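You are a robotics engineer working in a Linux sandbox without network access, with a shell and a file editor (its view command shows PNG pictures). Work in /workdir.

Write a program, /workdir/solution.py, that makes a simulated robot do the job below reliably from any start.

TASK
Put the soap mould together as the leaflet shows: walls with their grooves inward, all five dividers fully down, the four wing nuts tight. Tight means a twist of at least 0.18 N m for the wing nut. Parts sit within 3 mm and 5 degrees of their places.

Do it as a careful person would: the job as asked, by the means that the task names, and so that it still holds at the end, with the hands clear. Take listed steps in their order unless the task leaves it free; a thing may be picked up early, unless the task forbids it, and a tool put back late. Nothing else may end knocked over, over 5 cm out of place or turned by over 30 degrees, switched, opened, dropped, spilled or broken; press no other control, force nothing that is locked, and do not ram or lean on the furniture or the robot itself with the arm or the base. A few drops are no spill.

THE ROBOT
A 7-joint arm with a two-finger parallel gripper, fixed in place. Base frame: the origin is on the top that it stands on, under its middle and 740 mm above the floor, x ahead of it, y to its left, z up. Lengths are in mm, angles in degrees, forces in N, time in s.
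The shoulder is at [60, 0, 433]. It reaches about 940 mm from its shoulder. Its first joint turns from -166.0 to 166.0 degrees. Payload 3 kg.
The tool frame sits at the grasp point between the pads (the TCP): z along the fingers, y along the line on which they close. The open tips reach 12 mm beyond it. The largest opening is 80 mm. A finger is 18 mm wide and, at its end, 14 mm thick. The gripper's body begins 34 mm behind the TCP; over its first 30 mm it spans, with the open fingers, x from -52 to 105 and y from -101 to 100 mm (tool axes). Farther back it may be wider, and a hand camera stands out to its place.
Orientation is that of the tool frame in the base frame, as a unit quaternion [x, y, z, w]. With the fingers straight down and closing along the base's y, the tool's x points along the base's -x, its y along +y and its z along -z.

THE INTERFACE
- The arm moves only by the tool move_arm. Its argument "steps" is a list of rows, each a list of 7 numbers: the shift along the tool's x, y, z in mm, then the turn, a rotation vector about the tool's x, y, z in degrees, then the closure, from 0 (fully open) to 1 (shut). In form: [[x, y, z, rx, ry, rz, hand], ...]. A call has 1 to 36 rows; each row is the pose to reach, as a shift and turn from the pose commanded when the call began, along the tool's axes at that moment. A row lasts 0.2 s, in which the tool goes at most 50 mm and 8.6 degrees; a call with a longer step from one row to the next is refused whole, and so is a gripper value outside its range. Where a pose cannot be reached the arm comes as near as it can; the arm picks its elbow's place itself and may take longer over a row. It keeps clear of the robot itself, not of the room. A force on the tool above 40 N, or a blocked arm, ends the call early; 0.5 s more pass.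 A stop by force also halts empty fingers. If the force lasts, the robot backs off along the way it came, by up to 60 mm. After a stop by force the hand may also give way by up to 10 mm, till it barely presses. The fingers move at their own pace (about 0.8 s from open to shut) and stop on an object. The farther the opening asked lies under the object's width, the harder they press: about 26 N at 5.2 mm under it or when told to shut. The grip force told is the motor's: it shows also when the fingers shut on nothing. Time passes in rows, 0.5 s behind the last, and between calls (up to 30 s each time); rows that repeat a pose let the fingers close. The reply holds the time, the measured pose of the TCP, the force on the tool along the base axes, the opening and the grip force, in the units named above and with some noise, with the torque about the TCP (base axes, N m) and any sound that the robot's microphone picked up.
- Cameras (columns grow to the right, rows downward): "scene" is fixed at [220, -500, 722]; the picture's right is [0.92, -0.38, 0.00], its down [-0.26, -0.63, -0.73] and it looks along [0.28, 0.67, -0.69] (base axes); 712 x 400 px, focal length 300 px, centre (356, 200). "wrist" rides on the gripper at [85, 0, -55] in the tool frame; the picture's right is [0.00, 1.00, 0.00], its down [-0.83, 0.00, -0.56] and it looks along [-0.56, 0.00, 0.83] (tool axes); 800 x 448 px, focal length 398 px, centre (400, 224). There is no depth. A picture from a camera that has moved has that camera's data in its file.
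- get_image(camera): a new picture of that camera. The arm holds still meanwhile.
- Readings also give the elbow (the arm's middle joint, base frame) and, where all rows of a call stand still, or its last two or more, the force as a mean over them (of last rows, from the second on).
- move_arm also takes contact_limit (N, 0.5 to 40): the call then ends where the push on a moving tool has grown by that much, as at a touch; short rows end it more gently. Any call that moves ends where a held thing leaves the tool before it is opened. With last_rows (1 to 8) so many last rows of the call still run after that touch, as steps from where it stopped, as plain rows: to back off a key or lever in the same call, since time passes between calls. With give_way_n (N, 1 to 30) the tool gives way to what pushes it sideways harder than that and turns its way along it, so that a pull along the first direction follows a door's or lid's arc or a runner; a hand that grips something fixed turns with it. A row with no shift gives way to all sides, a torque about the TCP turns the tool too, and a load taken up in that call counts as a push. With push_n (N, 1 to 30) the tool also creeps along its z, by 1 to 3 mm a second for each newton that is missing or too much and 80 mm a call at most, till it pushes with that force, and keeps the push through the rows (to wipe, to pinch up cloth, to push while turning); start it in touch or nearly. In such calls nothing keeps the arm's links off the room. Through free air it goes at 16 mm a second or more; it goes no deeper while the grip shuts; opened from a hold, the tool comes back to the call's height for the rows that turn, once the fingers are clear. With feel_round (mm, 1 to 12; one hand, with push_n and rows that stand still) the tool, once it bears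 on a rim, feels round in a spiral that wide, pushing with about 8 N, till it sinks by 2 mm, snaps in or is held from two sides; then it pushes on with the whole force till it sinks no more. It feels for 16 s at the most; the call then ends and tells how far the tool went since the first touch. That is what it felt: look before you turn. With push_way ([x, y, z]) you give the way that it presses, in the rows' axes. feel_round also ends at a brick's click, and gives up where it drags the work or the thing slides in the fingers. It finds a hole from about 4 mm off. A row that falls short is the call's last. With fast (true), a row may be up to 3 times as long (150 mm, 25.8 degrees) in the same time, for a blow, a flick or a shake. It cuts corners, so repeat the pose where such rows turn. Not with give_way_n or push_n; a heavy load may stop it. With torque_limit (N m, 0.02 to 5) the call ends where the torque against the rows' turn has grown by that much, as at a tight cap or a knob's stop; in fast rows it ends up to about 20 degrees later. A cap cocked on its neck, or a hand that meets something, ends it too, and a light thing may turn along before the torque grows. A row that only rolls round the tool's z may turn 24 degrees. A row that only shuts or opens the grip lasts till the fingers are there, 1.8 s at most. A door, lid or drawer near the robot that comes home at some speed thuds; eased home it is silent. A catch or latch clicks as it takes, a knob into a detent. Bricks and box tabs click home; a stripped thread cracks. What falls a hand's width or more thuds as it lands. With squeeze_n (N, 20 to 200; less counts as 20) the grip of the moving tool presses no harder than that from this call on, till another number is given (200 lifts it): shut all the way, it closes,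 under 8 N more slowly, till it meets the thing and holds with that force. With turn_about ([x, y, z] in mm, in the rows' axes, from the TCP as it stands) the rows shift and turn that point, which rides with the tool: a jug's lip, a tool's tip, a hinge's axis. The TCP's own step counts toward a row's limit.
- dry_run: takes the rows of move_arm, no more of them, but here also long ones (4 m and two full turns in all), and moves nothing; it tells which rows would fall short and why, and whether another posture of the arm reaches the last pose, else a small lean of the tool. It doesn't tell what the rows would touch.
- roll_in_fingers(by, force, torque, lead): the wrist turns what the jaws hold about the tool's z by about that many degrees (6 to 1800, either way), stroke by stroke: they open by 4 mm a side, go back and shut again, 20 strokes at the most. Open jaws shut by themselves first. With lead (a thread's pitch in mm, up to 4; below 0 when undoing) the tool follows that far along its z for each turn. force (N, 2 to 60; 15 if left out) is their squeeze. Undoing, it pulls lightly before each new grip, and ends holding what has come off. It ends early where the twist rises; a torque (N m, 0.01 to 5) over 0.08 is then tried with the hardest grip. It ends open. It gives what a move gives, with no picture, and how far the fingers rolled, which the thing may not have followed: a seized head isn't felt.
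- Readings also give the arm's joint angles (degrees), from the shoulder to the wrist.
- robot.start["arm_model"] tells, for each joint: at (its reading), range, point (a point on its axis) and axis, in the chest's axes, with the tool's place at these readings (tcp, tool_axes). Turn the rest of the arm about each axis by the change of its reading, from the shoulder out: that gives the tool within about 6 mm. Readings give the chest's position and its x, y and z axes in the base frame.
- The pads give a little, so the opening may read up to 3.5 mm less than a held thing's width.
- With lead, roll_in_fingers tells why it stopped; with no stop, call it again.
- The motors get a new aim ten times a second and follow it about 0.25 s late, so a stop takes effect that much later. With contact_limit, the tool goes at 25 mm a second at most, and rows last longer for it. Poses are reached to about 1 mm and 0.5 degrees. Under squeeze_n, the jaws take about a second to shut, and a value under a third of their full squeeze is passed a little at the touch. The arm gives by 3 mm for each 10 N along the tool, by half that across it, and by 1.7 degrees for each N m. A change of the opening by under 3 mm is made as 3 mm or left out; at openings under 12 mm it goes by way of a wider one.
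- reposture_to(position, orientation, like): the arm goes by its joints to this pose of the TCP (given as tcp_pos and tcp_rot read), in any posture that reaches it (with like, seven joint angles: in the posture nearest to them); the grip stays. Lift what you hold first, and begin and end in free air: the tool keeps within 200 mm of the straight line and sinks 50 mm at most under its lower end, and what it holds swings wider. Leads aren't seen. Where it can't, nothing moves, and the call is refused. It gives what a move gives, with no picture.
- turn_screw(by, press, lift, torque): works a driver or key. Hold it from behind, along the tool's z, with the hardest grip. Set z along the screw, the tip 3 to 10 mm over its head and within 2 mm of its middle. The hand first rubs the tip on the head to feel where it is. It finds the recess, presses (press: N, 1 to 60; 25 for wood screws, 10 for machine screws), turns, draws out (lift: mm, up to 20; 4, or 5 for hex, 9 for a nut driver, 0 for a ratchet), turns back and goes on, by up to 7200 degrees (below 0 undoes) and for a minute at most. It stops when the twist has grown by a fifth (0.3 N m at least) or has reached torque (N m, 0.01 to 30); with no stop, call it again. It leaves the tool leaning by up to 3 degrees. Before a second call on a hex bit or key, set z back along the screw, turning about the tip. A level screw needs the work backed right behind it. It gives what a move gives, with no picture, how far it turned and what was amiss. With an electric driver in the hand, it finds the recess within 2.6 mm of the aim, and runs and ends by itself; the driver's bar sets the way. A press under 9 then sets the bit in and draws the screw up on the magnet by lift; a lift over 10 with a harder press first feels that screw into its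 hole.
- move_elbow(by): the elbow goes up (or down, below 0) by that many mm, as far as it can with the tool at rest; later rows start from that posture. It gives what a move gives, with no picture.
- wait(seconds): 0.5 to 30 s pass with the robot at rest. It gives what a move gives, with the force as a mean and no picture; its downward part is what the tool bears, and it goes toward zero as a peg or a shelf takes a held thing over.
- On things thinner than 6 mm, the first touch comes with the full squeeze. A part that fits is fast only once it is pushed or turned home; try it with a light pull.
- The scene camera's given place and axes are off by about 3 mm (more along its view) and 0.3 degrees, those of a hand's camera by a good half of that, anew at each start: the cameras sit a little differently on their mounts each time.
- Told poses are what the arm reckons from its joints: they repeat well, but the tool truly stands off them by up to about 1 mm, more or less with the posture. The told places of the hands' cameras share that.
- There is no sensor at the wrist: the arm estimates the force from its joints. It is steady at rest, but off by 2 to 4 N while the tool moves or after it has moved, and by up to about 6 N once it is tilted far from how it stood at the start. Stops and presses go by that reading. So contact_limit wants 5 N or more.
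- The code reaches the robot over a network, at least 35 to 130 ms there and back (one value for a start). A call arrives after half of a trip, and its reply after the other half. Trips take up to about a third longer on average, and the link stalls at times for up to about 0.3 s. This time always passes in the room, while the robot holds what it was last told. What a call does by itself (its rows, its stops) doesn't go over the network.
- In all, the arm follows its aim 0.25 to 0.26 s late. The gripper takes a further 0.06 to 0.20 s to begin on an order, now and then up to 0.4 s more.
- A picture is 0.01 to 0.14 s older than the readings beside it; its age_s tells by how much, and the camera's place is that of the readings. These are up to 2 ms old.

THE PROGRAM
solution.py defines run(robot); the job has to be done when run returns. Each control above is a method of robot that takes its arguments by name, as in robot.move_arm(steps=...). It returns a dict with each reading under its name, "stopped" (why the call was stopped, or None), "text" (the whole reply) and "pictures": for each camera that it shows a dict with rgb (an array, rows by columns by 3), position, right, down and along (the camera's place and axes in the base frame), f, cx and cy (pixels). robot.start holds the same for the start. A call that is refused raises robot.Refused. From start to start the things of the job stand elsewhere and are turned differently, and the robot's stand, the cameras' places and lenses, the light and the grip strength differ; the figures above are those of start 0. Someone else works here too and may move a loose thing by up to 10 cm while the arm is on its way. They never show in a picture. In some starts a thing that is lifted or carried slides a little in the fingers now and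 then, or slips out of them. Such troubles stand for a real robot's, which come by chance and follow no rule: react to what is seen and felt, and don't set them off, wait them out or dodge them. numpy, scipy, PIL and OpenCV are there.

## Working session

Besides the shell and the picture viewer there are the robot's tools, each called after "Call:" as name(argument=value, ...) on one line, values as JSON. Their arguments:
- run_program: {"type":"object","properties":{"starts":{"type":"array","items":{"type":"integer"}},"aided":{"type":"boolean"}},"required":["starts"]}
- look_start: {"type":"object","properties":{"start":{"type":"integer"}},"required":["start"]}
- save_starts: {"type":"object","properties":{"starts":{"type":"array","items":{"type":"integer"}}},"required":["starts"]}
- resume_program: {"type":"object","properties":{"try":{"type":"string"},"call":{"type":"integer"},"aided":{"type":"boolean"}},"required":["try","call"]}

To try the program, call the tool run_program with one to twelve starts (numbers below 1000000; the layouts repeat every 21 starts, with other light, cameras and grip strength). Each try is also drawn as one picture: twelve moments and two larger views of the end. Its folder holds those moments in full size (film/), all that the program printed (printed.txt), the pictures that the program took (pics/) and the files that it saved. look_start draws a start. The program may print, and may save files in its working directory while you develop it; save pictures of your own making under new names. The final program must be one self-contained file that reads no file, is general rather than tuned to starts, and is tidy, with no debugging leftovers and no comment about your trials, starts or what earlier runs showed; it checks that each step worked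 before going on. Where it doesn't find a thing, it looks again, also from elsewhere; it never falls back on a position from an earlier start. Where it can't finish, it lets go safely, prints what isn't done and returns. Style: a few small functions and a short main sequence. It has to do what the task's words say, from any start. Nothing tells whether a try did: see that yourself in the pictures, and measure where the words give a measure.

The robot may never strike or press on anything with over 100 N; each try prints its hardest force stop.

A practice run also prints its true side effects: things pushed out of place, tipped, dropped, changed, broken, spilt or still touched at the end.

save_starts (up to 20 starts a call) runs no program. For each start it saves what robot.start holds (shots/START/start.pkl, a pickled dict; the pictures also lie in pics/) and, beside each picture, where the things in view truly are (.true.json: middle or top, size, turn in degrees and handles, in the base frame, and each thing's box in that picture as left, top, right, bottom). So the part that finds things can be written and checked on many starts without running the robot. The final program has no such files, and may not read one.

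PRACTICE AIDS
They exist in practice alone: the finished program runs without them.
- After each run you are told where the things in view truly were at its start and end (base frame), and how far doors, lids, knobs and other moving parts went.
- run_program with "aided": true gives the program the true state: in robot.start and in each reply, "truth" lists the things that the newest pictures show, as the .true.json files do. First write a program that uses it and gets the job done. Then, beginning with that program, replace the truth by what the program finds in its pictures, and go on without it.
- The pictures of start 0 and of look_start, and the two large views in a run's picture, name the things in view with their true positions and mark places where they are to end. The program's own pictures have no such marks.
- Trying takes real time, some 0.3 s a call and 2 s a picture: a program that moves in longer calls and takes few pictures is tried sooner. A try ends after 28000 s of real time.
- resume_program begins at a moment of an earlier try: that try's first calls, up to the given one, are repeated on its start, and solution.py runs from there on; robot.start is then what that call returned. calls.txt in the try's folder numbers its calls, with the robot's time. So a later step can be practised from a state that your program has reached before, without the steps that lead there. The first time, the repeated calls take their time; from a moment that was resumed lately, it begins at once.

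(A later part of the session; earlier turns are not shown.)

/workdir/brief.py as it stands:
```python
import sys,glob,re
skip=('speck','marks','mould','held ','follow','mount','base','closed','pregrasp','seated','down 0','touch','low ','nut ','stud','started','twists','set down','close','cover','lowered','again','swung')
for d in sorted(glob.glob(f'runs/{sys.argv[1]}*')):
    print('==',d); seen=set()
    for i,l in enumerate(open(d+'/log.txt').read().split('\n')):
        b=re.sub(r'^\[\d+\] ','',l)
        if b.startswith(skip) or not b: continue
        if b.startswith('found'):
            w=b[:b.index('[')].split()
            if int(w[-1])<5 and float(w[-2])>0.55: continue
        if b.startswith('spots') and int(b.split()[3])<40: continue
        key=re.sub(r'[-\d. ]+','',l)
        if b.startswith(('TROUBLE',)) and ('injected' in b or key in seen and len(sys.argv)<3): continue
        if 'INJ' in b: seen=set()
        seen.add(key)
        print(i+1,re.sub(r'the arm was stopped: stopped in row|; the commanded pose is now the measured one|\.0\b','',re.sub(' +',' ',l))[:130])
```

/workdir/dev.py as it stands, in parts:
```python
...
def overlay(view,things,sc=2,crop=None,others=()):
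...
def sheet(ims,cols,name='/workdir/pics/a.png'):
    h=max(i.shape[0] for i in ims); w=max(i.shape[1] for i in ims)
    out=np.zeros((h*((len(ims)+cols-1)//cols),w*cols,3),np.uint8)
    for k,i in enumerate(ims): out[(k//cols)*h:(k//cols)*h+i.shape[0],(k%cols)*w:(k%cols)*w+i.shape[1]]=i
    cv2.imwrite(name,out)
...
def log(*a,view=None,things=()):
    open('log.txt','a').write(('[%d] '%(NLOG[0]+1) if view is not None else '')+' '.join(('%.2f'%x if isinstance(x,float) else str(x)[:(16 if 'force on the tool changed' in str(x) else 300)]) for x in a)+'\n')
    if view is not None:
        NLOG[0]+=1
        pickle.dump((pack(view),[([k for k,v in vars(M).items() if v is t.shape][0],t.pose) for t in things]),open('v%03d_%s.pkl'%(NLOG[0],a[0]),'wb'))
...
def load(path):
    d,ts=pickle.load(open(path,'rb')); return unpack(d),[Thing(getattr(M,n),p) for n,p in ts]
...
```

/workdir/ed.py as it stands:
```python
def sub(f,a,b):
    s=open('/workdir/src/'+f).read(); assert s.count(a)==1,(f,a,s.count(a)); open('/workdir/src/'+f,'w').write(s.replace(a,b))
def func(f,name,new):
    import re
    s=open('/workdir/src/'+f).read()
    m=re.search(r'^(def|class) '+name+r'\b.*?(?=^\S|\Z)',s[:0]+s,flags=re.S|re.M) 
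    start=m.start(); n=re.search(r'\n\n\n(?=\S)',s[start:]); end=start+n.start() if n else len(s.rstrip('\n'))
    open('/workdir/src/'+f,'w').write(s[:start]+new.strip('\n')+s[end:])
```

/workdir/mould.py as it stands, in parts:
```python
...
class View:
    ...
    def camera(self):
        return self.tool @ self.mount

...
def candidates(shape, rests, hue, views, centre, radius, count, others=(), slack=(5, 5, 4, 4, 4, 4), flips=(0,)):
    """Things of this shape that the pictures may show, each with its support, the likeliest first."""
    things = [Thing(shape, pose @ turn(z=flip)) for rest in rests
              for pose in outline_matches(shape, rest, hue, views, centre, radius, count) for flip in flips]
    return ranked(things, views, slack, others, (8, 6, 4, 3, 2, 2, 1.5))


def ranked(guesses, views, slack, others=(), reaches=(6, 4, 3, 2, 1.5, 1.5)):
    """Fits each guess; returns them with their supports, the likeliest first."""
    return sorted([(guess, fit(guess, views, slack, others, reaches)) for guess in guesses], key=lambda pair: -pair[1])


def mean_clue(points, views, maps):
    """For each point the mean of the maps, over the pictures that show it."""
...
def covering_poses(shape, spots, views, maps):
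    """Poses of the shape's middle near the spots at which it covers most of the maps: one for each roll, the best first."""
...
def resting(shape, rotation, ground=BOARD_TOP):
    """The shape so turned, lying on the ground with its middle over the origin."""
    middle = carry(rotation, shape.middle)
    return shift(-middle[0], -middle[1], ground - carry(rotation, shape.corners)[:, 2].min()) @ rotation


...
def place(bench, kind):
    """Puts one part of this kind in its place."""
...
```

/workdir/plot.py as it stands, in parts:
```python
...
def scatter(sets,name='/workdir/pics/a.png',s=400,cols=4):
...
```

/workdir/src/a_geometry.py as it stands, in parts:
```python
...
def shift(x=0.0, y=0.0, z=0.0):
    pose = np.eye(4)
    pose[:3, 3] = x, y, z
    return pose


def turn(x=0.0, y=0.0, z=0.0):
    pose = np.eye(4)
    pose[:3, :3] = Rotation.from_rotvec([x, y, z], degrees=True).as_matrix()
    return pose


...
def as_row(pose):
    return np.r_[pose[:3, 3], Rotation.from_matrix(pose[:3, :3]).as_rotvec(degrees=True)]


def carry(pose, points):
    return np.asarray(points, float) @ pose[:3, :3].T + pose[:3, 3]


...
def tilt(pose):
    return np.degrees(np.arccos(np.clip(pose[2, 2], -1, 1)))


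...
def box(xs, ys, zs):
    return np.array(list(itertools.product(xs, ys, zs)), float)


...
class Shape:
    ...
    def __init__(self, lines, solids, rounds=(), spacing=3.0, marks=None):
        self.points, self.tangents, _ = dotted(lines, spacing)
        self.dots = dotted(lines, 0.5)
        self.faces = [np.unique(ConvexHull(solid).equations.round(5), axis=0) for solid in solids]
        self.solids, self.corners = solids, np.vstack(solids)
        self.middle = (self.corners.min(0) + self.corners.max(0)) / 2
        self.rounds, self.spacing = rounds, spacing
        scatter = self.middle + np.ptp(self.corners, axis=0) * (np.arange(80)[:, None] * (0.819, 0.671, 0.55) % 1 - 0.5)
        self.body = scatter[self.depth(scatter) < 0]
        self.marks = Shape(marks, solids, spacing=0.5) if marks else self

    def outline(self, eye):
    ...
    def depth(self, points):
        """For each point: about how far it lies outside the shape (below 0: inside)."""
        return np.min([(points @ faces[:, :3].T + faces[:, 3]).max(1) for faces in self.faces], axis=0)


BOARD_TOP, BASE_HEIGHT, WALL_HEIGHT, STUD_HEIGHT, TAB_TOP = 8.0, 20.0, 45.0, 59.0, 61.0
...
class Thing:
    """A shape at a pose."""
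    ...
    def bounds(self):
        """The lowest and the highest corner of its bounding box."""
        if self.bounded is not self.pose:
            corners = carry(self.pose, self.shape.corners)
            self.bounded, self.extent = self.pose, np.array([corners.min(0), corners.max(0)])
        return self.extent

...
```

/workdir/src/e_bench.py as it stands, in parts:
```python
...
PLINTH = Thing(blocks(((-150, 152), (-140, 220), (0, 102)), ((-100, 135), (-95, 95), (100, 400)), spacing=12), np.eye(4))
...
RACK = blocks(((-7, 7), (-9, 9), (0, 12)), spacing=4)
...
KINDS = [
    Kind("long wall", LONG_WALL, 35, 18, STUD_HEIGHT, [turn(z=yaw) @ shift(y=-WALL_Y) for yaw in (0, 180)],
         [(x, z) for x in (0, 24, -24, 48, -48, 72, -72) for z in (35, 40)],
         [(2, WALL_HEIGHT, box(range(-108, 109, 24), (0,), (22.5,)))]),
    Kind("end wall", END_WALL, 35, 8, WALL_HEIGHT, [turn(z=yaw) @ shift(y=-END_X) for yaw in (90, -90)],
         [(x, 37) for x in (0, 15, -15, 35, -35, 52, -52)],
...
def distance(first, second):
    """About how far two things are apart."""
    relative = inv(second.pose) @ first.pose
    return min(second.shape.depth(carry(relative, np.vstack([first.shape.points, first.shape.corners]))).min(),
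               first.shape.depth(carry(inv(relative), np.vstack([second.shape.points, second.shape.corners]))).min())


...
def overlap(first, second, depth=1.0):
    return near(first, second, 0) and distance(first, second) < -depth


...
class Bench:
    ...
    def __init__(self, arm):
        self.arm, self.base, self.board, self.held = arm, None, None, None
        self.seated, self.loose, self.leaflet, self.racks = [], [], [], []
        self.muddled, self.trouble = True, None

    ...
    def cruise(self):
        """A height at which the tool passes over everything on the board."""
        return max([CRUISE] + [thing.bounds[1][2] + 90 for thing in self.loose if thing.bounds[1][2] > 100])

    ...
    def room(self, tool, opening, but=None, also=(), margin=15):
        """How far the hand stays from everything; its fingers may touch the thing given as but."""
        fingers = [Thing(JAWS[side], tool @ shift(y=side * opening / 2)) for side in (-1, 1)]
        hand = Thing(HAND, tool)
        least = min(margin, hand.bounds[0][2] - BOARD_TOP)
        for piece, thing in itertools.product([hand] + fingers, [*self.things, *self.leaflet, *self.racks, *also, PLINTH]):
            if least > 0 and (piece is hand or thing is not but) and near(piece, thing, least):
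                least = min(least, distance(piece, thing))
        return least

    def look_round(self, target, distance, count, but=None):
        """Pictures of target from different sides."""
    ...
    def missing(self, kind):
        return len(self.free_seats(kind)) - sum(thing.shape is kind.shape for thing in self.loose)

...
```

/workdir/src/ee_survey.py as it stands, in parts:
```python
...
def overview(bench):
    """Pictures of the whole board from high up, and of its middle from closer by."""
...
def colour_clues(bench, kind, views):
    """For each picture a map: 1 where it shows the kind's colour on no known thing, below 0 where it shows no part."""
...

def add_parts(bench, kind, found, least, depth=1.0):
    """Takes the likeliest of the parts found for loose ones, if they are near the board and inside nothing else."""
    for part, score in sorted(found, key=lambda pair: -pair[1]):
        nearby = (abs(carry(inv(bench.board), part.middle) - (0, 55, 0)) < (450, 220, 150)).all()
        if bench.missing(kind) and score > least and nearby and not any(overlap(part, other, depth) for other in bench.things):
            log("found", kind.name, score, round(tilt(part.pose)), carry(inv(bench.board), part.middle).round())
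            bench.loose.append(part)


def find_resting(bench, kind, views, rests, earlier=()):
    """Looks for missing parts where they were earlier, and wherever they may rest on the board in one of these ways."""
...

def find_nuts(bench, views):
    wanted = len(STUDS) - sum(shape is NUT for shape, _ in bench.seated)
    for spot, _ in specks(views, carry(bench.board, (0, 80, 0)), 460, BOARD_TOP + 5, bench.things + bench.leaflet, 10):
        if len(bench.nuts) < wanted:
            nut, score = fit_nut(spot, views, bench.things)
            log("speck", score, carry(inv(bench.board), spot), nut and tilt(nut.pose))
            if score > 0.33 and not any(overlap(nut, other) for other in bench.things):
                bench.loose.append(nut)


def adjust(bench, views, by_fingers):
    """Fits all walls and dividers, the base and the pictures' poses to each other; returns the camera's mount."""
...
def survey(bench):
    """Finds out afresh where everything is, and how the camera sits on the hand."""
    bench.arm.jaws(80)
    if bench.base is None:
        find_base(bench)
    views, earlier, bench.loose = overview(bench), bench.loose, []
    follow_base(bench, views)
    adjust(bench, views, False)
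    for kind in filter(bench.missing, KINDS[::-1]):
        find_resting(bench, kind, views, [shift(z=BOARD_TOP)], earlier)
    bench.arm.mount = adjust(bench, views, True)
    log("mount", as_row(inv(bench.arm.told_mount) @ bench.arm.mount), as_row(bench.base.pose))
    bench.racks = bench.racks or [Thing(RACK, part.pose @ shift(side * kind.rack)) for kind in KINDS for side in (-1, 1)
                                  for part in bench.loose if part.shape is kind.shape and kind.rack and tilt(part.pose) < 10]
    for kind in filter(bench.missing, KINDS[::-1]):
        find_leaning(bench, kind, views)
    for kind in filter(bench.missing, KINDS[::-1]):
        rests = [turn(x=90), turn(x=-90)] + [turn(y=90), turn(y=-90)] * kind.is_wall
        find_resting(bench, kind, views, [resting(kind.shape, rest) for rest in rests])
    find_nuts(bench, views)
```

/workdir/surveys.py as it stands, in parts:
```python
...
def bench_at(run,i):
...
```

```bash
cd /workdir; python brief.py 044
```

```text
== runs/044_start0
11 found long wall 0.63 5 [375. 92. 21.]
19 INJECTED long wall 6.60 7.59 -11.68
29 found long wall 0.63 5 [375. 91. 21.]
30 found long wall 0.63 5 [375. 91. 21.]
48 TROUBLE place the long wall is not where it was 198.10 [878.7 -19.9 157.3] 48.10
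58 spots long wall 599 [282.03 72. 12. ]
64 fits [(0.75, 90, 292, 25, 8), (0.75, 90, 292, 25, 8), (0.74, 90, 292, 25, 8), (0.74, 90, 292, 25, 8), (0.66, 90, 292, 27, 8)]
65 found long wall 0.75 90 [292. 25. 8.]
70 hold 2 [-84. 0. 22.5] 57.00 45.00 [-85.99 -7.65 22.51 -84.94 35.13 -35.13]
72 TROUBLE place a part is not where it was 307.80 [791.1 3.6 69.3] 57.00
82 spots long wall 141 [275.97 96. 11.99]
88 fits [(0.7, 90, 285, 89, 8), (0.7, 90, 285, 89, 8), (0.7, 90, 285, 89, 8), (0.7, 90, 285, 89, 8), (0.7, 90, 285, 89, 8)]
89 found long wall 0.70 90 [285. 89. 8.]
94 hold 2 [84. 0. 22.5] 57.00 45.00 [ 85.98 -7.65 22.52 41.68 -100.92 -100.92]
97 pinched 45.10 26.20
99 place [150. 162. 122.] [ 1. -0. 0.] 44.80
113 spots long wall 598 [149.97 161.96 36. ]
119 fits [(0.41, 149, -304, -78, 23), (0.41, 31, -303, -78, 23), (0.35, 31, -303, -78, 24), (0.35, 149, -305, -78, 24), (0.33, 177, -2
120 found long wall 0.41 149 [-304. -78. 23.]
125 nudge False [-142.17 5.64 12.56] 36.00 [54. -0.26 0.01]
126 nudged None [53.73 0.02 -0.52] [-2.1 0.5 2.4]
127 TROUBLE place  6: the force on the tool passed its limit at 77 N (the readings are from after the stop) 603.30 [642.1 7.5 264.9] 7
== runs/044_start1
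39 INJECTED end wall 10.60 2.03 6.16
65 TROUBLE place the end wall is not where it was 265.10 [ 339.4 -104.8 156.1] 24.00
73 spots end wall 481 [-183.01 -3. 24. ]
79 fits [(0.69, 113, -204, -16, 13), (0.69, 113, -204, -16, 13), (0.69, 113, -204, -16, 13), (0.69, 113, -204, -16, 13), (0.69, 113, 
80 found end wall 0.69 113 [-204. -16. 13.]
85 TROUBLE place a end wall is missing or cannot be gripped 347.90 [396.5 42.5 230. ] 79.60
92 found end wall 0.68 112 [-204. -16. 14.]
105 found end wall 0.69 112 [-204. -16. 14.]
118 found end wall 0.69 112 [-204. -16. 14.]
131 found end wall 0.69 112 [-204. -16. 14.]
== runs/044_start15
11 found long wall 0.62 6 [371. 107. 23.]
39 INJECTED end wall 5.55 7.74 -7.37
65 TROUBLE place the end wall is not where it was 230.30 [ 65. -324.9 157.3] 24.00
73 spots end wall 113 [-215.99 -35.99 6. ]
79 fits [(0.74, 90, -201, -49, 16), (0.74, 90, -201, -49, 16), (0.74, 90, -201, -49, 16), (0.73, 90, -201, -49, 16), (0.73, 90, -201,
80 found end wall 0.74 90 [-201. -49. 16.]
85 hold 2 [ 0. 0. 22.5] 63.60 35.00 [ -0.97 -7.79 22.33 -83.01 17.95 -35.99]
88 pinched 44.20 35.40
90 place [ 90. 187. 66.] [-1. 0. -0.] 56.99
112 down 1 None [-0.54 0.12 -0.3 0.13 -0.34 0.07] [0.6 3. 5.7]
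116 INJECTED long divider -8.35 3.85 5.75
124 spots long divider 599 [143.97 18.01 30. ]
130 fits [(0.65, 59, 147, 36, 28), (0.64, 59, 147, 36, 28), (0.35, 121, 162, 36, 19), (0.29, 117, 162, 36, 19), (0.26, 82, 144, 40, 18
131 found long divider 0.65 59 [147. 36. 28.]
146 hold 0 [-24. 0. 53.] 34.00 10.00 [-24. -4.54 57.45 -84.28 -84.28 -58.18]
149 pinched 27.00 35.20
151 place [120. 137. 30.5] [0. 0. 1.] 69.27
166 INJECTED cross divider -19.78 -0.26 8.18
170 found cross divider 0.57 5 [-257. 61. 31.]
172 spots cross divider 599 [-198.01 35.96 24. ]
178 fits [(0.71, 55, -202, 38, 30), (0.71, 55, -202, 38, 30), (0.71, 55, -202, 38, 30), (0.46, 125, -202, 24, 20), (0.45, 125, -202, 2
179 found cross divider 0.71 55 [-202. 38. 30.]
194 hold 1 (0, 0, 50) 15.00 30.38 [ -0.53 0.69 57.6 -173.77 -0. -46.96]
197 pinched 3.00 36.10
199 place [120. 137. 30.5] [0. 0. 1.] 32.34
212 hold 0 (0, 0, 53) 34.00 20.00 [ 0.01 5.28 57.93 80.24 -80.24 61.47]
214 TROUBLE place a part is not where it was 866.80 [ 175.6 -246.8 101.3] 34.00
218 found cross divider 0.74 89 [-198. 44. 15.]
223 hold 2 (0, 0, 30.5) 73.00 10.01 [ 2.51 5.84 30.55 90. 0.34 0.34]
226 pinched 59.90 35.70
228 place [240. 37. 1.5] [-0. 1. 0.] 0.70
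231 hold 0 (0, 0, 53) 34.00 40.00 [ -0. 14.91 54. 97.53 97.53 -45.47]
234 pinched 26.60 36.00
236 place [240. 62. 30.5] [0. 0. 1.] 49.93
== runs/044_start2
13 found long wall 0.76 95 [401. 109. 5.]
20 INJECTED long wall 15.64 4.98 1.54
31 found long wall 0.76 95 [401. 109. 5.]
47 nudge True [-0.45 23.6 19.92] 27.00 [-78.41 15.85 0.03]
48 nudged stopped in row 8 [-16.66 3.68 0.06] [ 3.1 -1.1 0.2]
58 spots long wall 439 [-258.01 -30.02 29.99]
64 fits [(0.2, 1, -311, -27, 23), (0.2, 179, -311, -27, 23), (0.16, 177, -311, -27, 25), (0.15, 3, -311, -28, 24), (0.15, 175, -305, 
65 found long wall 0.58 90 [385. 114. 5.]
70 nudge True [-0.29 23.77 21.93] 27.00 [-79.97 2.26 0.03]
71 nudged stopped in row 7 [-12.6 0.42 -3.31] [ 1.5 -0.4 0.8]
80 found long wall 0.51 90 [384. 114. 5.]
86 hold 2 [-108. 0. 22.5] 70.20 22.80 [-112.83 15.95 25.1 76.16 4.5 -29.22]
88 TROUBLE place a part is not where it was 410.40 [ 883.3 -104.2 78. ] 70.80
97 found long wall 0.56 86 [384. 114. 4.]
103 hold 2 [12. 0. 22.5] 70.20 42.00 [ 12.7 13.25 23.68 -13.02 -84.66 113.54]
106 pinched 0.00 19.30
107 TROUBLE place the fingers missed a part 490.00 [882.8 21.4 35.1] 0.00
117 spots long wall 452 [-258.01 -30.02 29.99]
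123 fits [(0.17, 1, -311, -27, 24), (0.17, 178, -311, -27, 25), (0.16, 177, -311, -28, 27), (0.14, 165, -310, -35, 28), (0.14, 15, -31
124 found long wall 0.77 90 [400. 119. 1.]
129 nudge True [-0.02 23.77 22.03] 27.00 [-79.97 2.16 0.03]
130 nudged None [-75.26 0.66 -9.81] [ 8.7 -4. 6.5]
140 spots long wall 445 [-257.99 -30.02 29.99]
146 fits [(0.21, 180, -311, -27, 24), (0.2, 0, -311, -27, 24), (0.17, 3, -311, -28, 23), (0.16, 178, -311, -28, 23), (0.13, 31, -308, 
147 found long wall 0.51 120 [382. 119. 18.]
152 hold 2 [-12. 0. 22.5] 57.00 38.42 [ -9.34 -14.75 14.74 26.05 112.84 112.84]
165 found long wall 0.58 120 [376. 119. 29.]
170 hold 2 [-12. 0. 22.5] 57.00 38.47 [-12.52 -5.07 19.41 -88.4 19.88 -19.88]
181 found long wall 0.61 121 [375. 118. 29.]
187 hold 2 [-36. 0. 22.5] 57.00 41.28 [-37.47 -5.37 18.74 36.63 100.16 115.24]
198 found long wall 0.54 121 [375. 118. 29.]
204 hold 2 [-36. 0. 22.5] 57.00 41.42 [-37.45 -5.33 18.72 36.46 100.31 115.4 ]
== runs/044_start4
19 INJECTED long wall 17.36 3.68 2.51
53 TROUBLE place a part is not to be seen in the fingers 222.40 [499.6 383.1 134.5] 18.00
54 STILL HELD
56 place [270. 62. 22.5] [-0. 0. 1.] 18.00
85 INJECTED end wall 14.99 7.52 -7.06
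87 TROUBLE place the arm fell short of a pose 390.90 [348.5 100.1 237.7] 80.10
96 spots end wall 136 [-203.98 -24.15 24. ]
102 fits [(0.59, 89, -234, -51, 16), (0.59, 90, -234, -51, 16), (0.59, 89, -234, -51, 16), (0.58, 90, -234, -51, 16), (0.58, 91, -234,
103 found end wall 0.59 89 [-234. -51. 16.]
104 found end wall 0.66 89 [-238. -59. 6.]
109 hold 2 [-52. 0. 22.5] 63.60 31.09 [-52.49 -7.53 22.51 -76.85 14.7 -29.36]
112 pinched 47.80 38.40
113 TROUBLE place  4: the held thing left the tool 514.10 [411.3 113.4 112. ] 0.00
126 TROUBLE place a end wall is missing or cannot be gripped 546.80 [399.6 300.9 208.7] 80.10
== runs/044_start8
5 found cross divider 0.54 1 [-254. 13. 34.]
9 found end wall 0.49 1 [-254. -35. 25.]
19 INJECTED long wall 21.62 -9.61 3.70
58 INJECTED end wall -5.06 2.51 -7.38
67 found end wall 0.50 15 [-357. -32. 22.]
83 TROUBLE place a end wall is missing or cannot be gripped 348.20 [597.6 179.6 140.2] 20.10
90 found end wall 0.54 12 [-358. -42. 24.]
103 found end wall 0.54 12 [-358. -39. 24.]
116 found end wall 0.63 12 [-358. -49. 23.]
129 found end wall 0.56 12 [-357. -49. 27.]
142 found end wall 0.59 13 [-357. -49. 27.]
```

```bash
cd /workdir; sed -n '87p;104,107p;153,157p' runs/044_start2/log.txt | cut -c1-200; cat show.py; echo; sed -n '48,49p;70,72p;98,112p;126,135p' runs/044_start0/log.txt | cut -c1-170
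```

```text
[12] again 0.20 [ 0.85 -0.66 -1.78]
[13] again 0.40 [-0.07  0.42 -0.92]
touch 8.16 [ 5.39 -1.37 -6.15  0.21  0.11  0.33]
pinched 0.00 19.30
TROUBLE place the fingers missed a part 490.00 [882.8  21.4  35.1] 0.00
[22] again 0.22 [-0.11  2.24 -2.18]
TROUBLE place a part is not where it was 755.30 [881.4   4.8  88.4] 56.80
follow 0.67 [ 499.8  -105.67   27.57    0.03    0.13   -0.01]
found cross divider 0.76 0 [-255.  106.   30.]
found cross divider 0.74 0 [-255.   61.   30.]
from dev import *
d=sys.argv[1]; fs=sorted(glob.glob(f'runs/{d}*/v*.pkl')); sel=[int(x) for x in sys.argv[4:]] or range(1,len(fs)+1)
ims=[]
for k in sel:
    v,ts=load(fs[k-1]); im=overlay(v,ts[-1:],int(sys.argv[2]),int(sys.argv[3]) or None,others=ts[:-1]); cv2.putText(im,os.path.basename(fs[k-1])[:-4],(5,15),0,.5,(0,255,255),1); ims.append(im)
sheet(ims,min(len(ims),max(1,1600//ims[0].shape[1])))

TROUBLE place the long wall is not where it was 198.10 [878.7 -19.9 157.3] 48.10
follow 0.63 [ 499.72 -105.42   27.39   -0.05    0.09   -0.08]
hold 2 [-84.    0.   22.5] 57.00 45.00 [-85.99  -7.65  22.51 -84.94  35.13 -35.13]
[13] again 0.00 [ 0.01 -0.08  0.15]
TROUBLE place a part is not where it was 307.80 [791.1   3.6  69.3] 57.00
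[19] swung 0.83 [ 0.42  0.65 -0.58  7.98 -0.05  8.28]
place [150. 162. 122.] [ 1. -0.  0.] 44.80
[20] swung 0.84 [ 0.66  0.13 -1.01  1.6   0.14  1.54]
lowered [ 0.69  0.11  0.27 -0.11 -0.11  0.08] [-2.4 -0.5  2.4]
[21] pregrasp long wall 0.17 [ 0.54 -5.25  2.98 -6.46 -0.08  0.7 ]
TROUBLE place the long wall is not where it was 458.60 [588.2 -51.6 154.6] 34.00
follow 0.67 [ 499.82 -105.42   27.34   -0.02    0.06   -0.07]
found cross divider 0.65 0 [-255.  106.   29.]
found cross divider 0.64 0 [-255.   61.   29.]
found cross divider 0.63 0 [-255.   16.   30.]
found long divider 0.67 0 [219.  32.  30.]
found long divider 0.67 0 [219.  32.  30.]
found end wall 0.64 1 [-255.  -33.   21.]
found end wall 0.64 1 [-255.  -33.   21.]
mount [ 1.26 -0.34  3.3   0.08 -0.1  -0.25] [ 499.61 -105.46   28.     -0.03   -0.     -0.08]
nudged None [53.73  0.02 -0.52] [-2.1  0.5  2.4]
TROUBLE place the arm was stopped: stopped in row 6: the force on the tool passed its limit at 77 N (the readings are from after the stop); the commanded pose is now the 
TROUBLE place the arm was stopped: stopped in row 6: the force on the tool passed its limit at 72 N (the readings are from after the stop); the commanded pose is now the 
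TROUBLE place the arm was stopped: stopped in row 6: the force on the tool passed its limit at 50 N (the readings are from after the stop); the commanded pose is now the 
```

```bash
cd /workdir; python - <<'EOF'
from dev import *
ims=[]
for d,k in (('044_start2',12),('044_start2',13),('044_start0',13),('044_start0',21)):
    f=sorted(glob.glob(f'runs/{d}/v*.pkl'))[k-1]; v,ts=load(f); im=overlay(v,ts[-1:],2,None); ims.append(cv2.resize(im,None,fx=.4,fy=.4,interpolation=cv2.INTER_AREA))
sheet(ims,2)
EOF
```

```text
(no output)
```

View /workdir/pics/a.png

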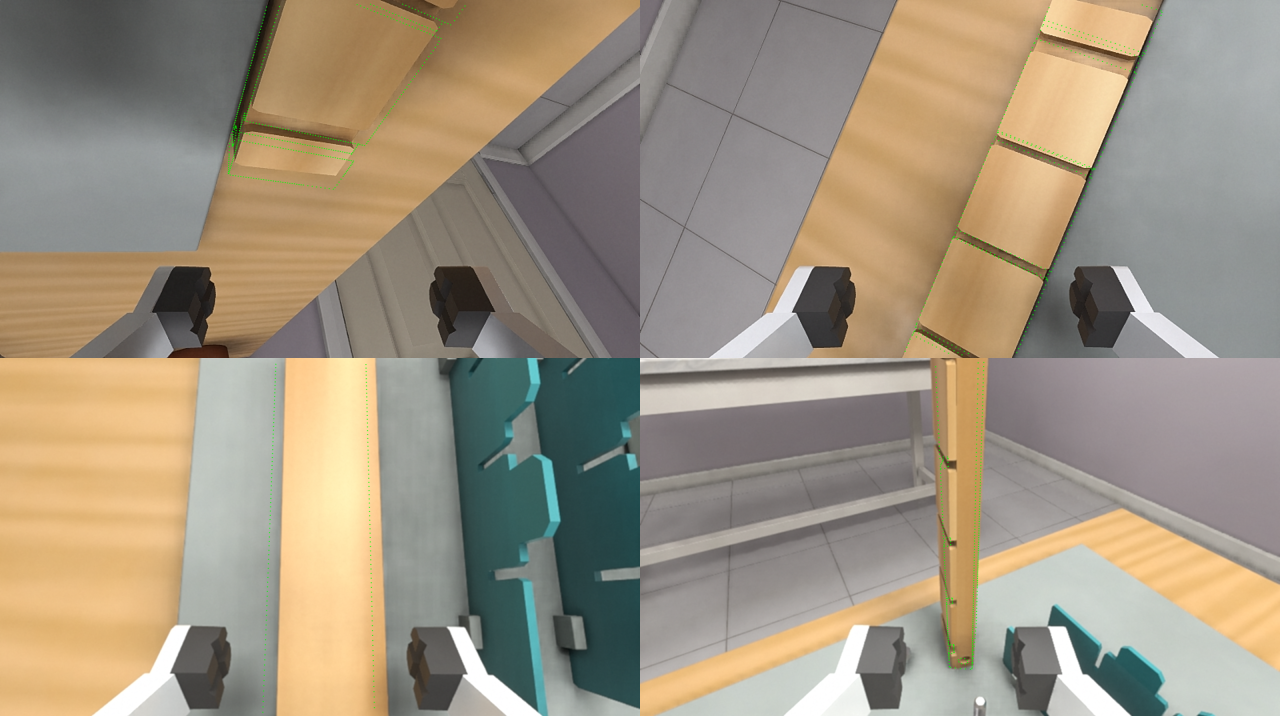

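```bash
cd /workdir; cat surveys.py; cat t50.py; cat callof.py; cat t33.py | head -20
```

```text
from dev import *
from t33 import R
def pic(f):
    p=json.load(open(f[:-4]+'.json')); p['rgb']=cv2.imread(f)[...,::-1]; return p
def surveys(run):
    fs=sorted(glob.glob(f'runs/{run}/pics/*_wrist.png'),key=lambda f:int(os.path.basename(f).split('_')[0]))
    zs=[json.load(open(f[:-4]+'.json'))['position'][2] for f in fs]; out=[]; k=2
    while k<len(fs)-3:
        if all(abs(z-500)<45 for z in zs[k:k+3]):
            e=k
            while e<len(fs) and zs[e]>440: e+=1
            k0=max(k,e-4); e2=e
            while e2<len(fs) and e2<e+5 and 265<zs[e2]<305: e2+=1
            out.append(fs[k0:e2]); k=e2
        else: k+=1
    return out
def views_of(fs,mount):
    return [View(p,camera_pose(p)@inv(MOUNT0),mount,80) for p in map(pic,fs)]
def states(run):
    L=open(f'runs/{run}/log.txt').read().split('\n'); out=[]; n=0
    vs=sorted(glob.glob(f'runs/{run}/v*.pkl')); last=None
    for l in L:
        if l.startswith('[') and l.split()[1]=='seated': last=vs[int(l[1:l.index(']')])-1]
        if l.startswith('mount'):
            a=l[6:].replace('[','').split(']'); out.append((np.array(a[0].split(),float),np.array(a[1].split(),float),last))
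    return out
def bench_at(run,i):
    s=int(run.split('start')[1]); S=states(run); b=Bench(Arm(R(s%21))); b.arm.told_mount=MOUNT0
    b.arm.mount=MOUNT0@twist(S[0][0]) if i else MOUNT0
    b.base=Thing(BASE,twist(S[0][1])); b.board=b.base.pose@shift(z=-20); b.leaflet=[Thing(LEAFLET,b.board@shift(0,-148,-8)@turn(x=29.5))]
    if S[i][2]:
        v,ts=load(S[i][2]); b.base=ts[0]
        for t in ts[1:]:
            k=next(k for k in KINDS if k.shape is t.shape); rel=inv(ts[0].pose)@t.pose
            b.seated.append((t.shape,min(k.seats,key=lambda q:norm(q[:2,3]-rel[:2,3]))))
    return b,views_of(surveys(run)[i],b.arm.mount)
if __name__=='__main__':
    for d in sorted(glob.glob(f'runs/{sys.argv[1]}*')): print(d,[len(x) for x in surveys(d[5:])],len(states(d[5:])))
from surveys import *
def lg(*a,**k):
    if a[0] in SHOW: print('  ',*[('%.2f'%x if isinstance(x,float) else x) for x in a],flush=True)
SHOW=('found','cover','fits','cand') if len(sys.argv)>2 else ('found','cover','fits')
M.log=lg; M.find_nuts=lambda *a:None
for c in sys.argv[1].split(','):
    run,i=c.split(':'); b,V=bench_at('041_start'+run if len(run)<3 else run,int(i)); M.overview=lambda b:V; b.arm.jaws=lambda x:None
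    t0=time.time(); print('==',c); survey(b); print('   %.0fs'%(time.time()-t0))
from dev import *
def callof(run,n):
    v,_=load(glob.glob(f'runs/{run}/v{n:03d}_*')[0]); best=[]
    for f in sorted(glob.glob(f'runs/{run}/pics/*_wrist.json')):
        j=json.load(open(f)); d=norm(np.array(j['position'])-v.camera[:3,3])
        if d<8: best.append((abs(cv2.imread(f[:-4]+'png')[...,::-1].astype(float)-v.rgb).mean(),os.path.basename(f)))
    return min(best)
if __name__=='__main__':
    for n in sys.argv[2:]: print(n,callof(sys.argv[1],int(n)))
from dev import *
# offline: nut planning on saved states
class R:
    def __init__(s,n): s.start=pickle.load(open(f'/workdir/shots/{n}/start.pkl','rb'))
def off_bench(s):
    V,S,B,T=saved(s%21); a=Arm(R(s%21)); b=Bench(a); b.base=Thing(BASE,B); b.board=B@shift(z=-20); b.loose=true_things([t for t in T if t.get('tilt',0)<30])
    b.leaflet=[Thing(LEAFLET,b.board@shift(0,-148,-8)@turn(x=29.5))]
    return b
if __name__=='__main__':
  for s in (22,29):
    b=off_bench(s); f=sorted(glob.glob(f'runs/035_start{s}/v*nut.pkl'))[-1]; v,ts=load(f); nut=ts[0]; b.loose.append(nut)
    t0=time.time(); t=some_pinch(b,nut)
    print(s,carry(inv(b.board),nut.middle),tilt(nut.pose),None if t is None else (tilt(t@DOWN),as_row(inv(nut.pose)@t)),time.time()-t0)
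    print([(carry(inv(b.board),p.middle).round(),round(heading(p.pose)-heading(b.board))) for p in b.loose if p.shape is LONG_WALL])
```

```bash
cd /workdir; cat > e2.py <<'EOF'
from ed import *
sub('e_bench.py','''    return min(second.shape.depth(carry(relative, np.vstack([first.shape.points, first.shape.corners]))).min(),
               first.shape.depth(carry(inv(relative), np.vstack([second.shape.points, second.shape.corners]))).min())''',
'''    return min(second.shape.depth(carry(relative, first.shape.probes)).min(),
               first.shape.depth(carry(inv(relative), second.shape.probes)).min())''')
sub('a_geometry.py','''        self.body = scatter[self.depth(scatter) < 0]
''','''        self.body = scatter[self.depth(scatter) < 0]
        self.probes = np.vstack([self.points, self.corners, self.body])
''')
s=open('src/ee_survey.py').read()
a=s.index('def add_parts'); b=s.index('def find_nuts')
s=s[:a]+'''def fits_in(bench, part, depth):
    """Is the part near the board, and inside nothing else by more than depth?"""
    nearby = (abs(carry(inv(bench.board), part.middle) - (0, 55, 0)) < (450, 220, 150)).all()
    return nearby and not any(overlap(part, other, depth) for other in bench.things)


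def weighed(found, views, maps):
    """Parts with their supports, less where the pictures show no part there, and the share that has their colour."""
    clues = [mean_clue(carry(part.pose, part.shape.body), views, maps) for part, _ in found]
    rated = [(part, score + clue.clip(None, 0).mean(), clue.clip(0, None).mean()) for (part, score), clue in zip(found, clues)]
    return sorted(rated, key=lambda entry: -entry[1] - 0.2 * entry[2])


def resting_parts(bench, kind, views, rests, earlier=()):
    """What may be missing parts: where they were earlier, and wherever they may rest in one of these ways."""
    found = candidates(kind.shape, rests, kind.hue, views, bench.board[:3, 3], 500, 3 * bench.missing(kind) + 2,
                       bench.things, flips=(0, 180) if kind.is_wall else (0,))
    found += ranked([part for part in earlier if part.shape is kind.shape], views, (2, 2, 1, 1, 1, 1), bench.things, (3, 2, 1.5))
    return weighed(found, views, colour_clues(bench, kind, views))


def find_standing(bench, kind, views, earlier):
    """Takes in the parts that plainly stand upright; returns the doubtful ones."""
    doubtful = []
    for part, score, colour in resting_parts(bench, kind, views, [shift(z=BOARD_TOP)], earlier):
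        if bench.missing(kind) and score > 0.35 and fits_in(bench, part, 1):
            sure = tilt(part.pose) < 8 and score > (0.42 if colour > 0.3 else 0.58)
            log("found" if sure else "doubt", kind.name, colour, score, round(tilt(part.pose)), carry(inv(bench.board), part.middle).round())
            (bench.loose if sure else doubtful).append(part)
    return doubtful


def coloured_spots(bench, kind, views):
    """The places over the board where the pictures best show the kind's colour on no known thing."""
    spots = carry(bench.board, box(range(-420, 421, 6), range(-150, 280, 6), range(0, 100, 6)))
    clues = mean_clue(spots, views, colour_clues(bench, kind, views))
    return spots[clues > max(0.55, np.sort(clues)[-600])]


def find_fallen(bench, kind, views, doubtful):
    """Looks closely for a missing part in any pose, where the pictures show its outline or its colour."""
    rests = [turn(x=90), turn(x=-90)] + [turn(y=90), turn(y=-90)] * kind.is_wall
    found = resting_parts(bench, kind, views, [resting(kind.shape, rest) for rest in rests], doubtful)
    likely = [part for part, score, _ in found if score > 0.35 and fits_in(bench, part, 3)][:4]
    spots = coloured_spots(bench, kind, views)
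    places = [part.middle for part in likely[:1]]
    if len(spots) > 40 and all(norm(np.median(spots, axis=0)[:2] - place[:2]) > 70 for place in places):
        places.append(np.median(spots, axis=0))
    log("places", kind.name, len(spots), len(likely), [carry(inv(bench.board), place).round() for place in places])
    if not places:
        return False
    bench.unsure = likely[:1]
    close = [view for place in places for view in bench.look_round(place, 310, 5 - len(places))]
    for view in close: log("close", view=view, things=bench.things)
    maps = colour_clues(bench, kind, views + close)
    poses = [shift(z=drop) @ part.pose @ shift(*kind.shape.middle) for part in likely for drop in (0, -4, -8)]
    poses += covering_poses(kind.shape, spots, views + close, maps)[:8] if len(spots) > 40 else []
    turns = [turn(x=roll) @ turn(z=flip) for roll in (0, 180) for flip in (0, 180)] if kind.is_wall else [turn()]
    guesses = [Thing(kind.shape, pose @ turned @ shift(*-kind.shape.middle)) for pose in poses for turned in turns]
    found = weighed(ranked(guesses, close, (4, 4, 4, 10, 3, 3), bench.things, (9, 6, 4, 3, 2, 2, 1.5)), views + close, maps)
    log("fits", [(round(float(s), 2), round(float(c), 2), round(tilt(g.pose)), *carry(inv(bench.board), g.middle).round().tolist()) for g, s, c in found[:8:2]])
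    best = [part for part, score, _ in found if score > 0.42 and fits_in(bench, part, 3)][:1]
    for part in best: log("fallen", kind.name, round(tilt(part.pose)), carry(inv(bench.board), part.middle).round(), view=close[0], things=bench.things + best)
    bench.loose, bench.unsure = bench.loose + best, bench.unsure * (not best)
    return bool(best)


'''+s[b:]
a=s.index('    for kind in filter(bench.missing, KINDS[::-1]):\n        find_resting(bench, kind, views, [shift'); 
s=s[:a]+'''    doubtful = [part for kind in KINDS[::-1] if bench.missing(kind) for part in find_standing(bench, kind, views, earlier)]
    bench.arm.mount = adjust(bench, views, True)
    log("mount", as_row(inv(bench.arm.told_mount) @ bench.arm.mount), as_row(bench.base.pose))
    for kind in KINDS[::-1]:
        while bench.missing(kind) and find_fallen(bench, kind, views, doubtful):
            pass
    bench.racks = bench.racks or [Thing(RACK, part.pose @ shift(side * kind.rack)) for kind in KINDS for side in (-1, 1)
                                  for part in bench.loose if part.shape is kind.shape and kind.rack and tilt(part.pose) < 10]
    find_nuts(bench, views)
'''
open('src/ee_survey.py','w').write(s)
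sub('ee_survey.py','''    views, earlier, bench.loose = overview(bench), bench.loose, []
''','''    views, earlier = overview(bench), bench.loose + bench.unsure
    bench.loose, bench.unsure = [], []
''')
sub('e_bench.py','''        self.seated, self.loose, self.leaflet, self.racks = [], [], [], []''','''        self.seated, self.loose, self.unsure, self.leaflet, self.racks = [], [], [], [], []''')
sub('e_bench.py','''        return max([CRUISE] + [thing.bounds[1][2] + 90 for thing in self.loose if thing.bounds[1][2] > 100])''',
'''        tops = [thing.bounds[1][2] for thing in self.loose + self.unsure]
        return max([CRUISE] + [top + 90 for top in tops if top > 100])''')
sub('e_bench.py','''        for piece, thing in itertools.product([hand] + fingers, [*self.things, *self.leaflet, *self.racks, *also, PLINTH]):''',
'''        things = [*self.things, *self.unsure, *self.leaflet, *self.racks, *also, PLINTH]
        for piece, thing in itertools.product([hand] + fingers, things):''')
EOF
python e2.py; python surveys.py 044; cat > t50.py <<'EOF'
from surveys import *
def lg(*a,**k):
    if a[0] in ('doubt','places','fits','fallen') or a[0]=='found' and ('wall' in a[1] or a[2]<.4): print('  ',*[('%.2f'%x if isinstance(x,float) else x) for x in a],flush=True)
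M.log=lg; M.find_nuts=lambda *a:None
def closes(run):
    return [load(f)[0] for f in sorted(glob.glob(f'runs/{run}/v*close.pkl'))]
for c in sys.argv[1].split(','):
    run,i=c.split(':'); run='044_start'+run if len(run)<3 else run; b,V=bench_at(run,int(i)); M.overview=lambda b:V; b.arm.jaws=lambda x:None
    b.look_round=lambda t,d,n,but=None: sorted(V,key=lambda v:norm(v.camera[:3,3]-t))[:n]
    t0=time.time(); print('==',c); survey(b); print('   %.0fs'%(time.time()-t0))
EOF
(python t50.py 0:0,0:4,8:3,2:0 > o1.txt 2>&1 &  python t50.py 4:3,15:0,1:2,2:2 > o2.txt 2>&1; wait); cat o1.txt o2.txt
```

```text
runs/044_start0 [9, 9, 9, 9, 8, 4] 5
runs/044_start1 [9, 9, 9, 9, 9, 9, 9] 7
runs/044_start15 [8, 8, 8, 8, 8, 8] 6
runs/044_start2 [9, 9, 9, 9, 9, 9, 9, 9, 9, 9] 10
runs/044_start4 [9, 9, 9] 6
runs/044_start8 [9, 9, 9, 9, 9, 9, 9, 9] 8
== 0:0
   found end wall 0.83 0.64 1 [-254.  -33.   22.]
   found end wall 0.75 0.64 0 [-254.  -81.   22.]
   found long wall 0.77 0.80 0 [272.  29.  23.]
   found long wall 0.20 0.63 5 [376.  88.  21.]
   23s
== 0:4
   found end wall 0.83 0.64 1 [-254.  -33.   22.]
   found end wall 0.74 0.64 0 [-254.  -81.   23.]
   places long wall 599 4 [array([149., 159., 122.])]
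   fits [(0.69, 0.58, 90, 149.0, 159.0, 122.0), (0.69, 0.58, 90, 149.0, 159.0, 122.0), (0.68, 0.61, 90, 149.0, 159.0, 122.0), (0.68, 0.61, 90, 149.0, 159.0, 122.0)]
   fallen long wall 90 [149. 159. 122.]
   52s
== 8:3
   found end wall 0.74 0.44 4 [-226.  -75.   29.]
   25s
== 2:0
   found end wall 0.75 0.73 0 [-256.  -80.   22.]
   found end wall 0.82 0.70 1 [-256.  -32.   22.]
   found long wall 0.82 0.83 0 [276.  72.  23.]
   places long wall 0 4 [array([400., 111.,   6.])]
   fits [(0.78, 0.0, 95, 400.0, 111.0, 6.0), (0.78, 0.0, 95, 400.0, 111.0, 6.0), (0.77, 0.0, 85, 400.0, 111.0, 6.0), (0.77, 0.0, 85, 400.0, 111.0, 6.0)]
   fallen long wall 95 [400. 111.   6.]
   44s
Traceback (most recent call last):
  File "/workdir/t50.py", line 8, in <module>
    run,i=c.split(':'); run='044_start'+run if len(run)<3 else run; b,V=bench_at(run,int(i)); M.overview=lambda b:V; b.arm.jaws=lambda x:None
                                                                        ~~~~~~~~^^^^^^^^^^^^
  File "/workdir/surveys.py", line 36, in bench_at
    return b,views_of(surveys(run)[i],b.arm.mount)
                      ~~~~~~~~~~~~^^^
IndexError: list index out of range
```

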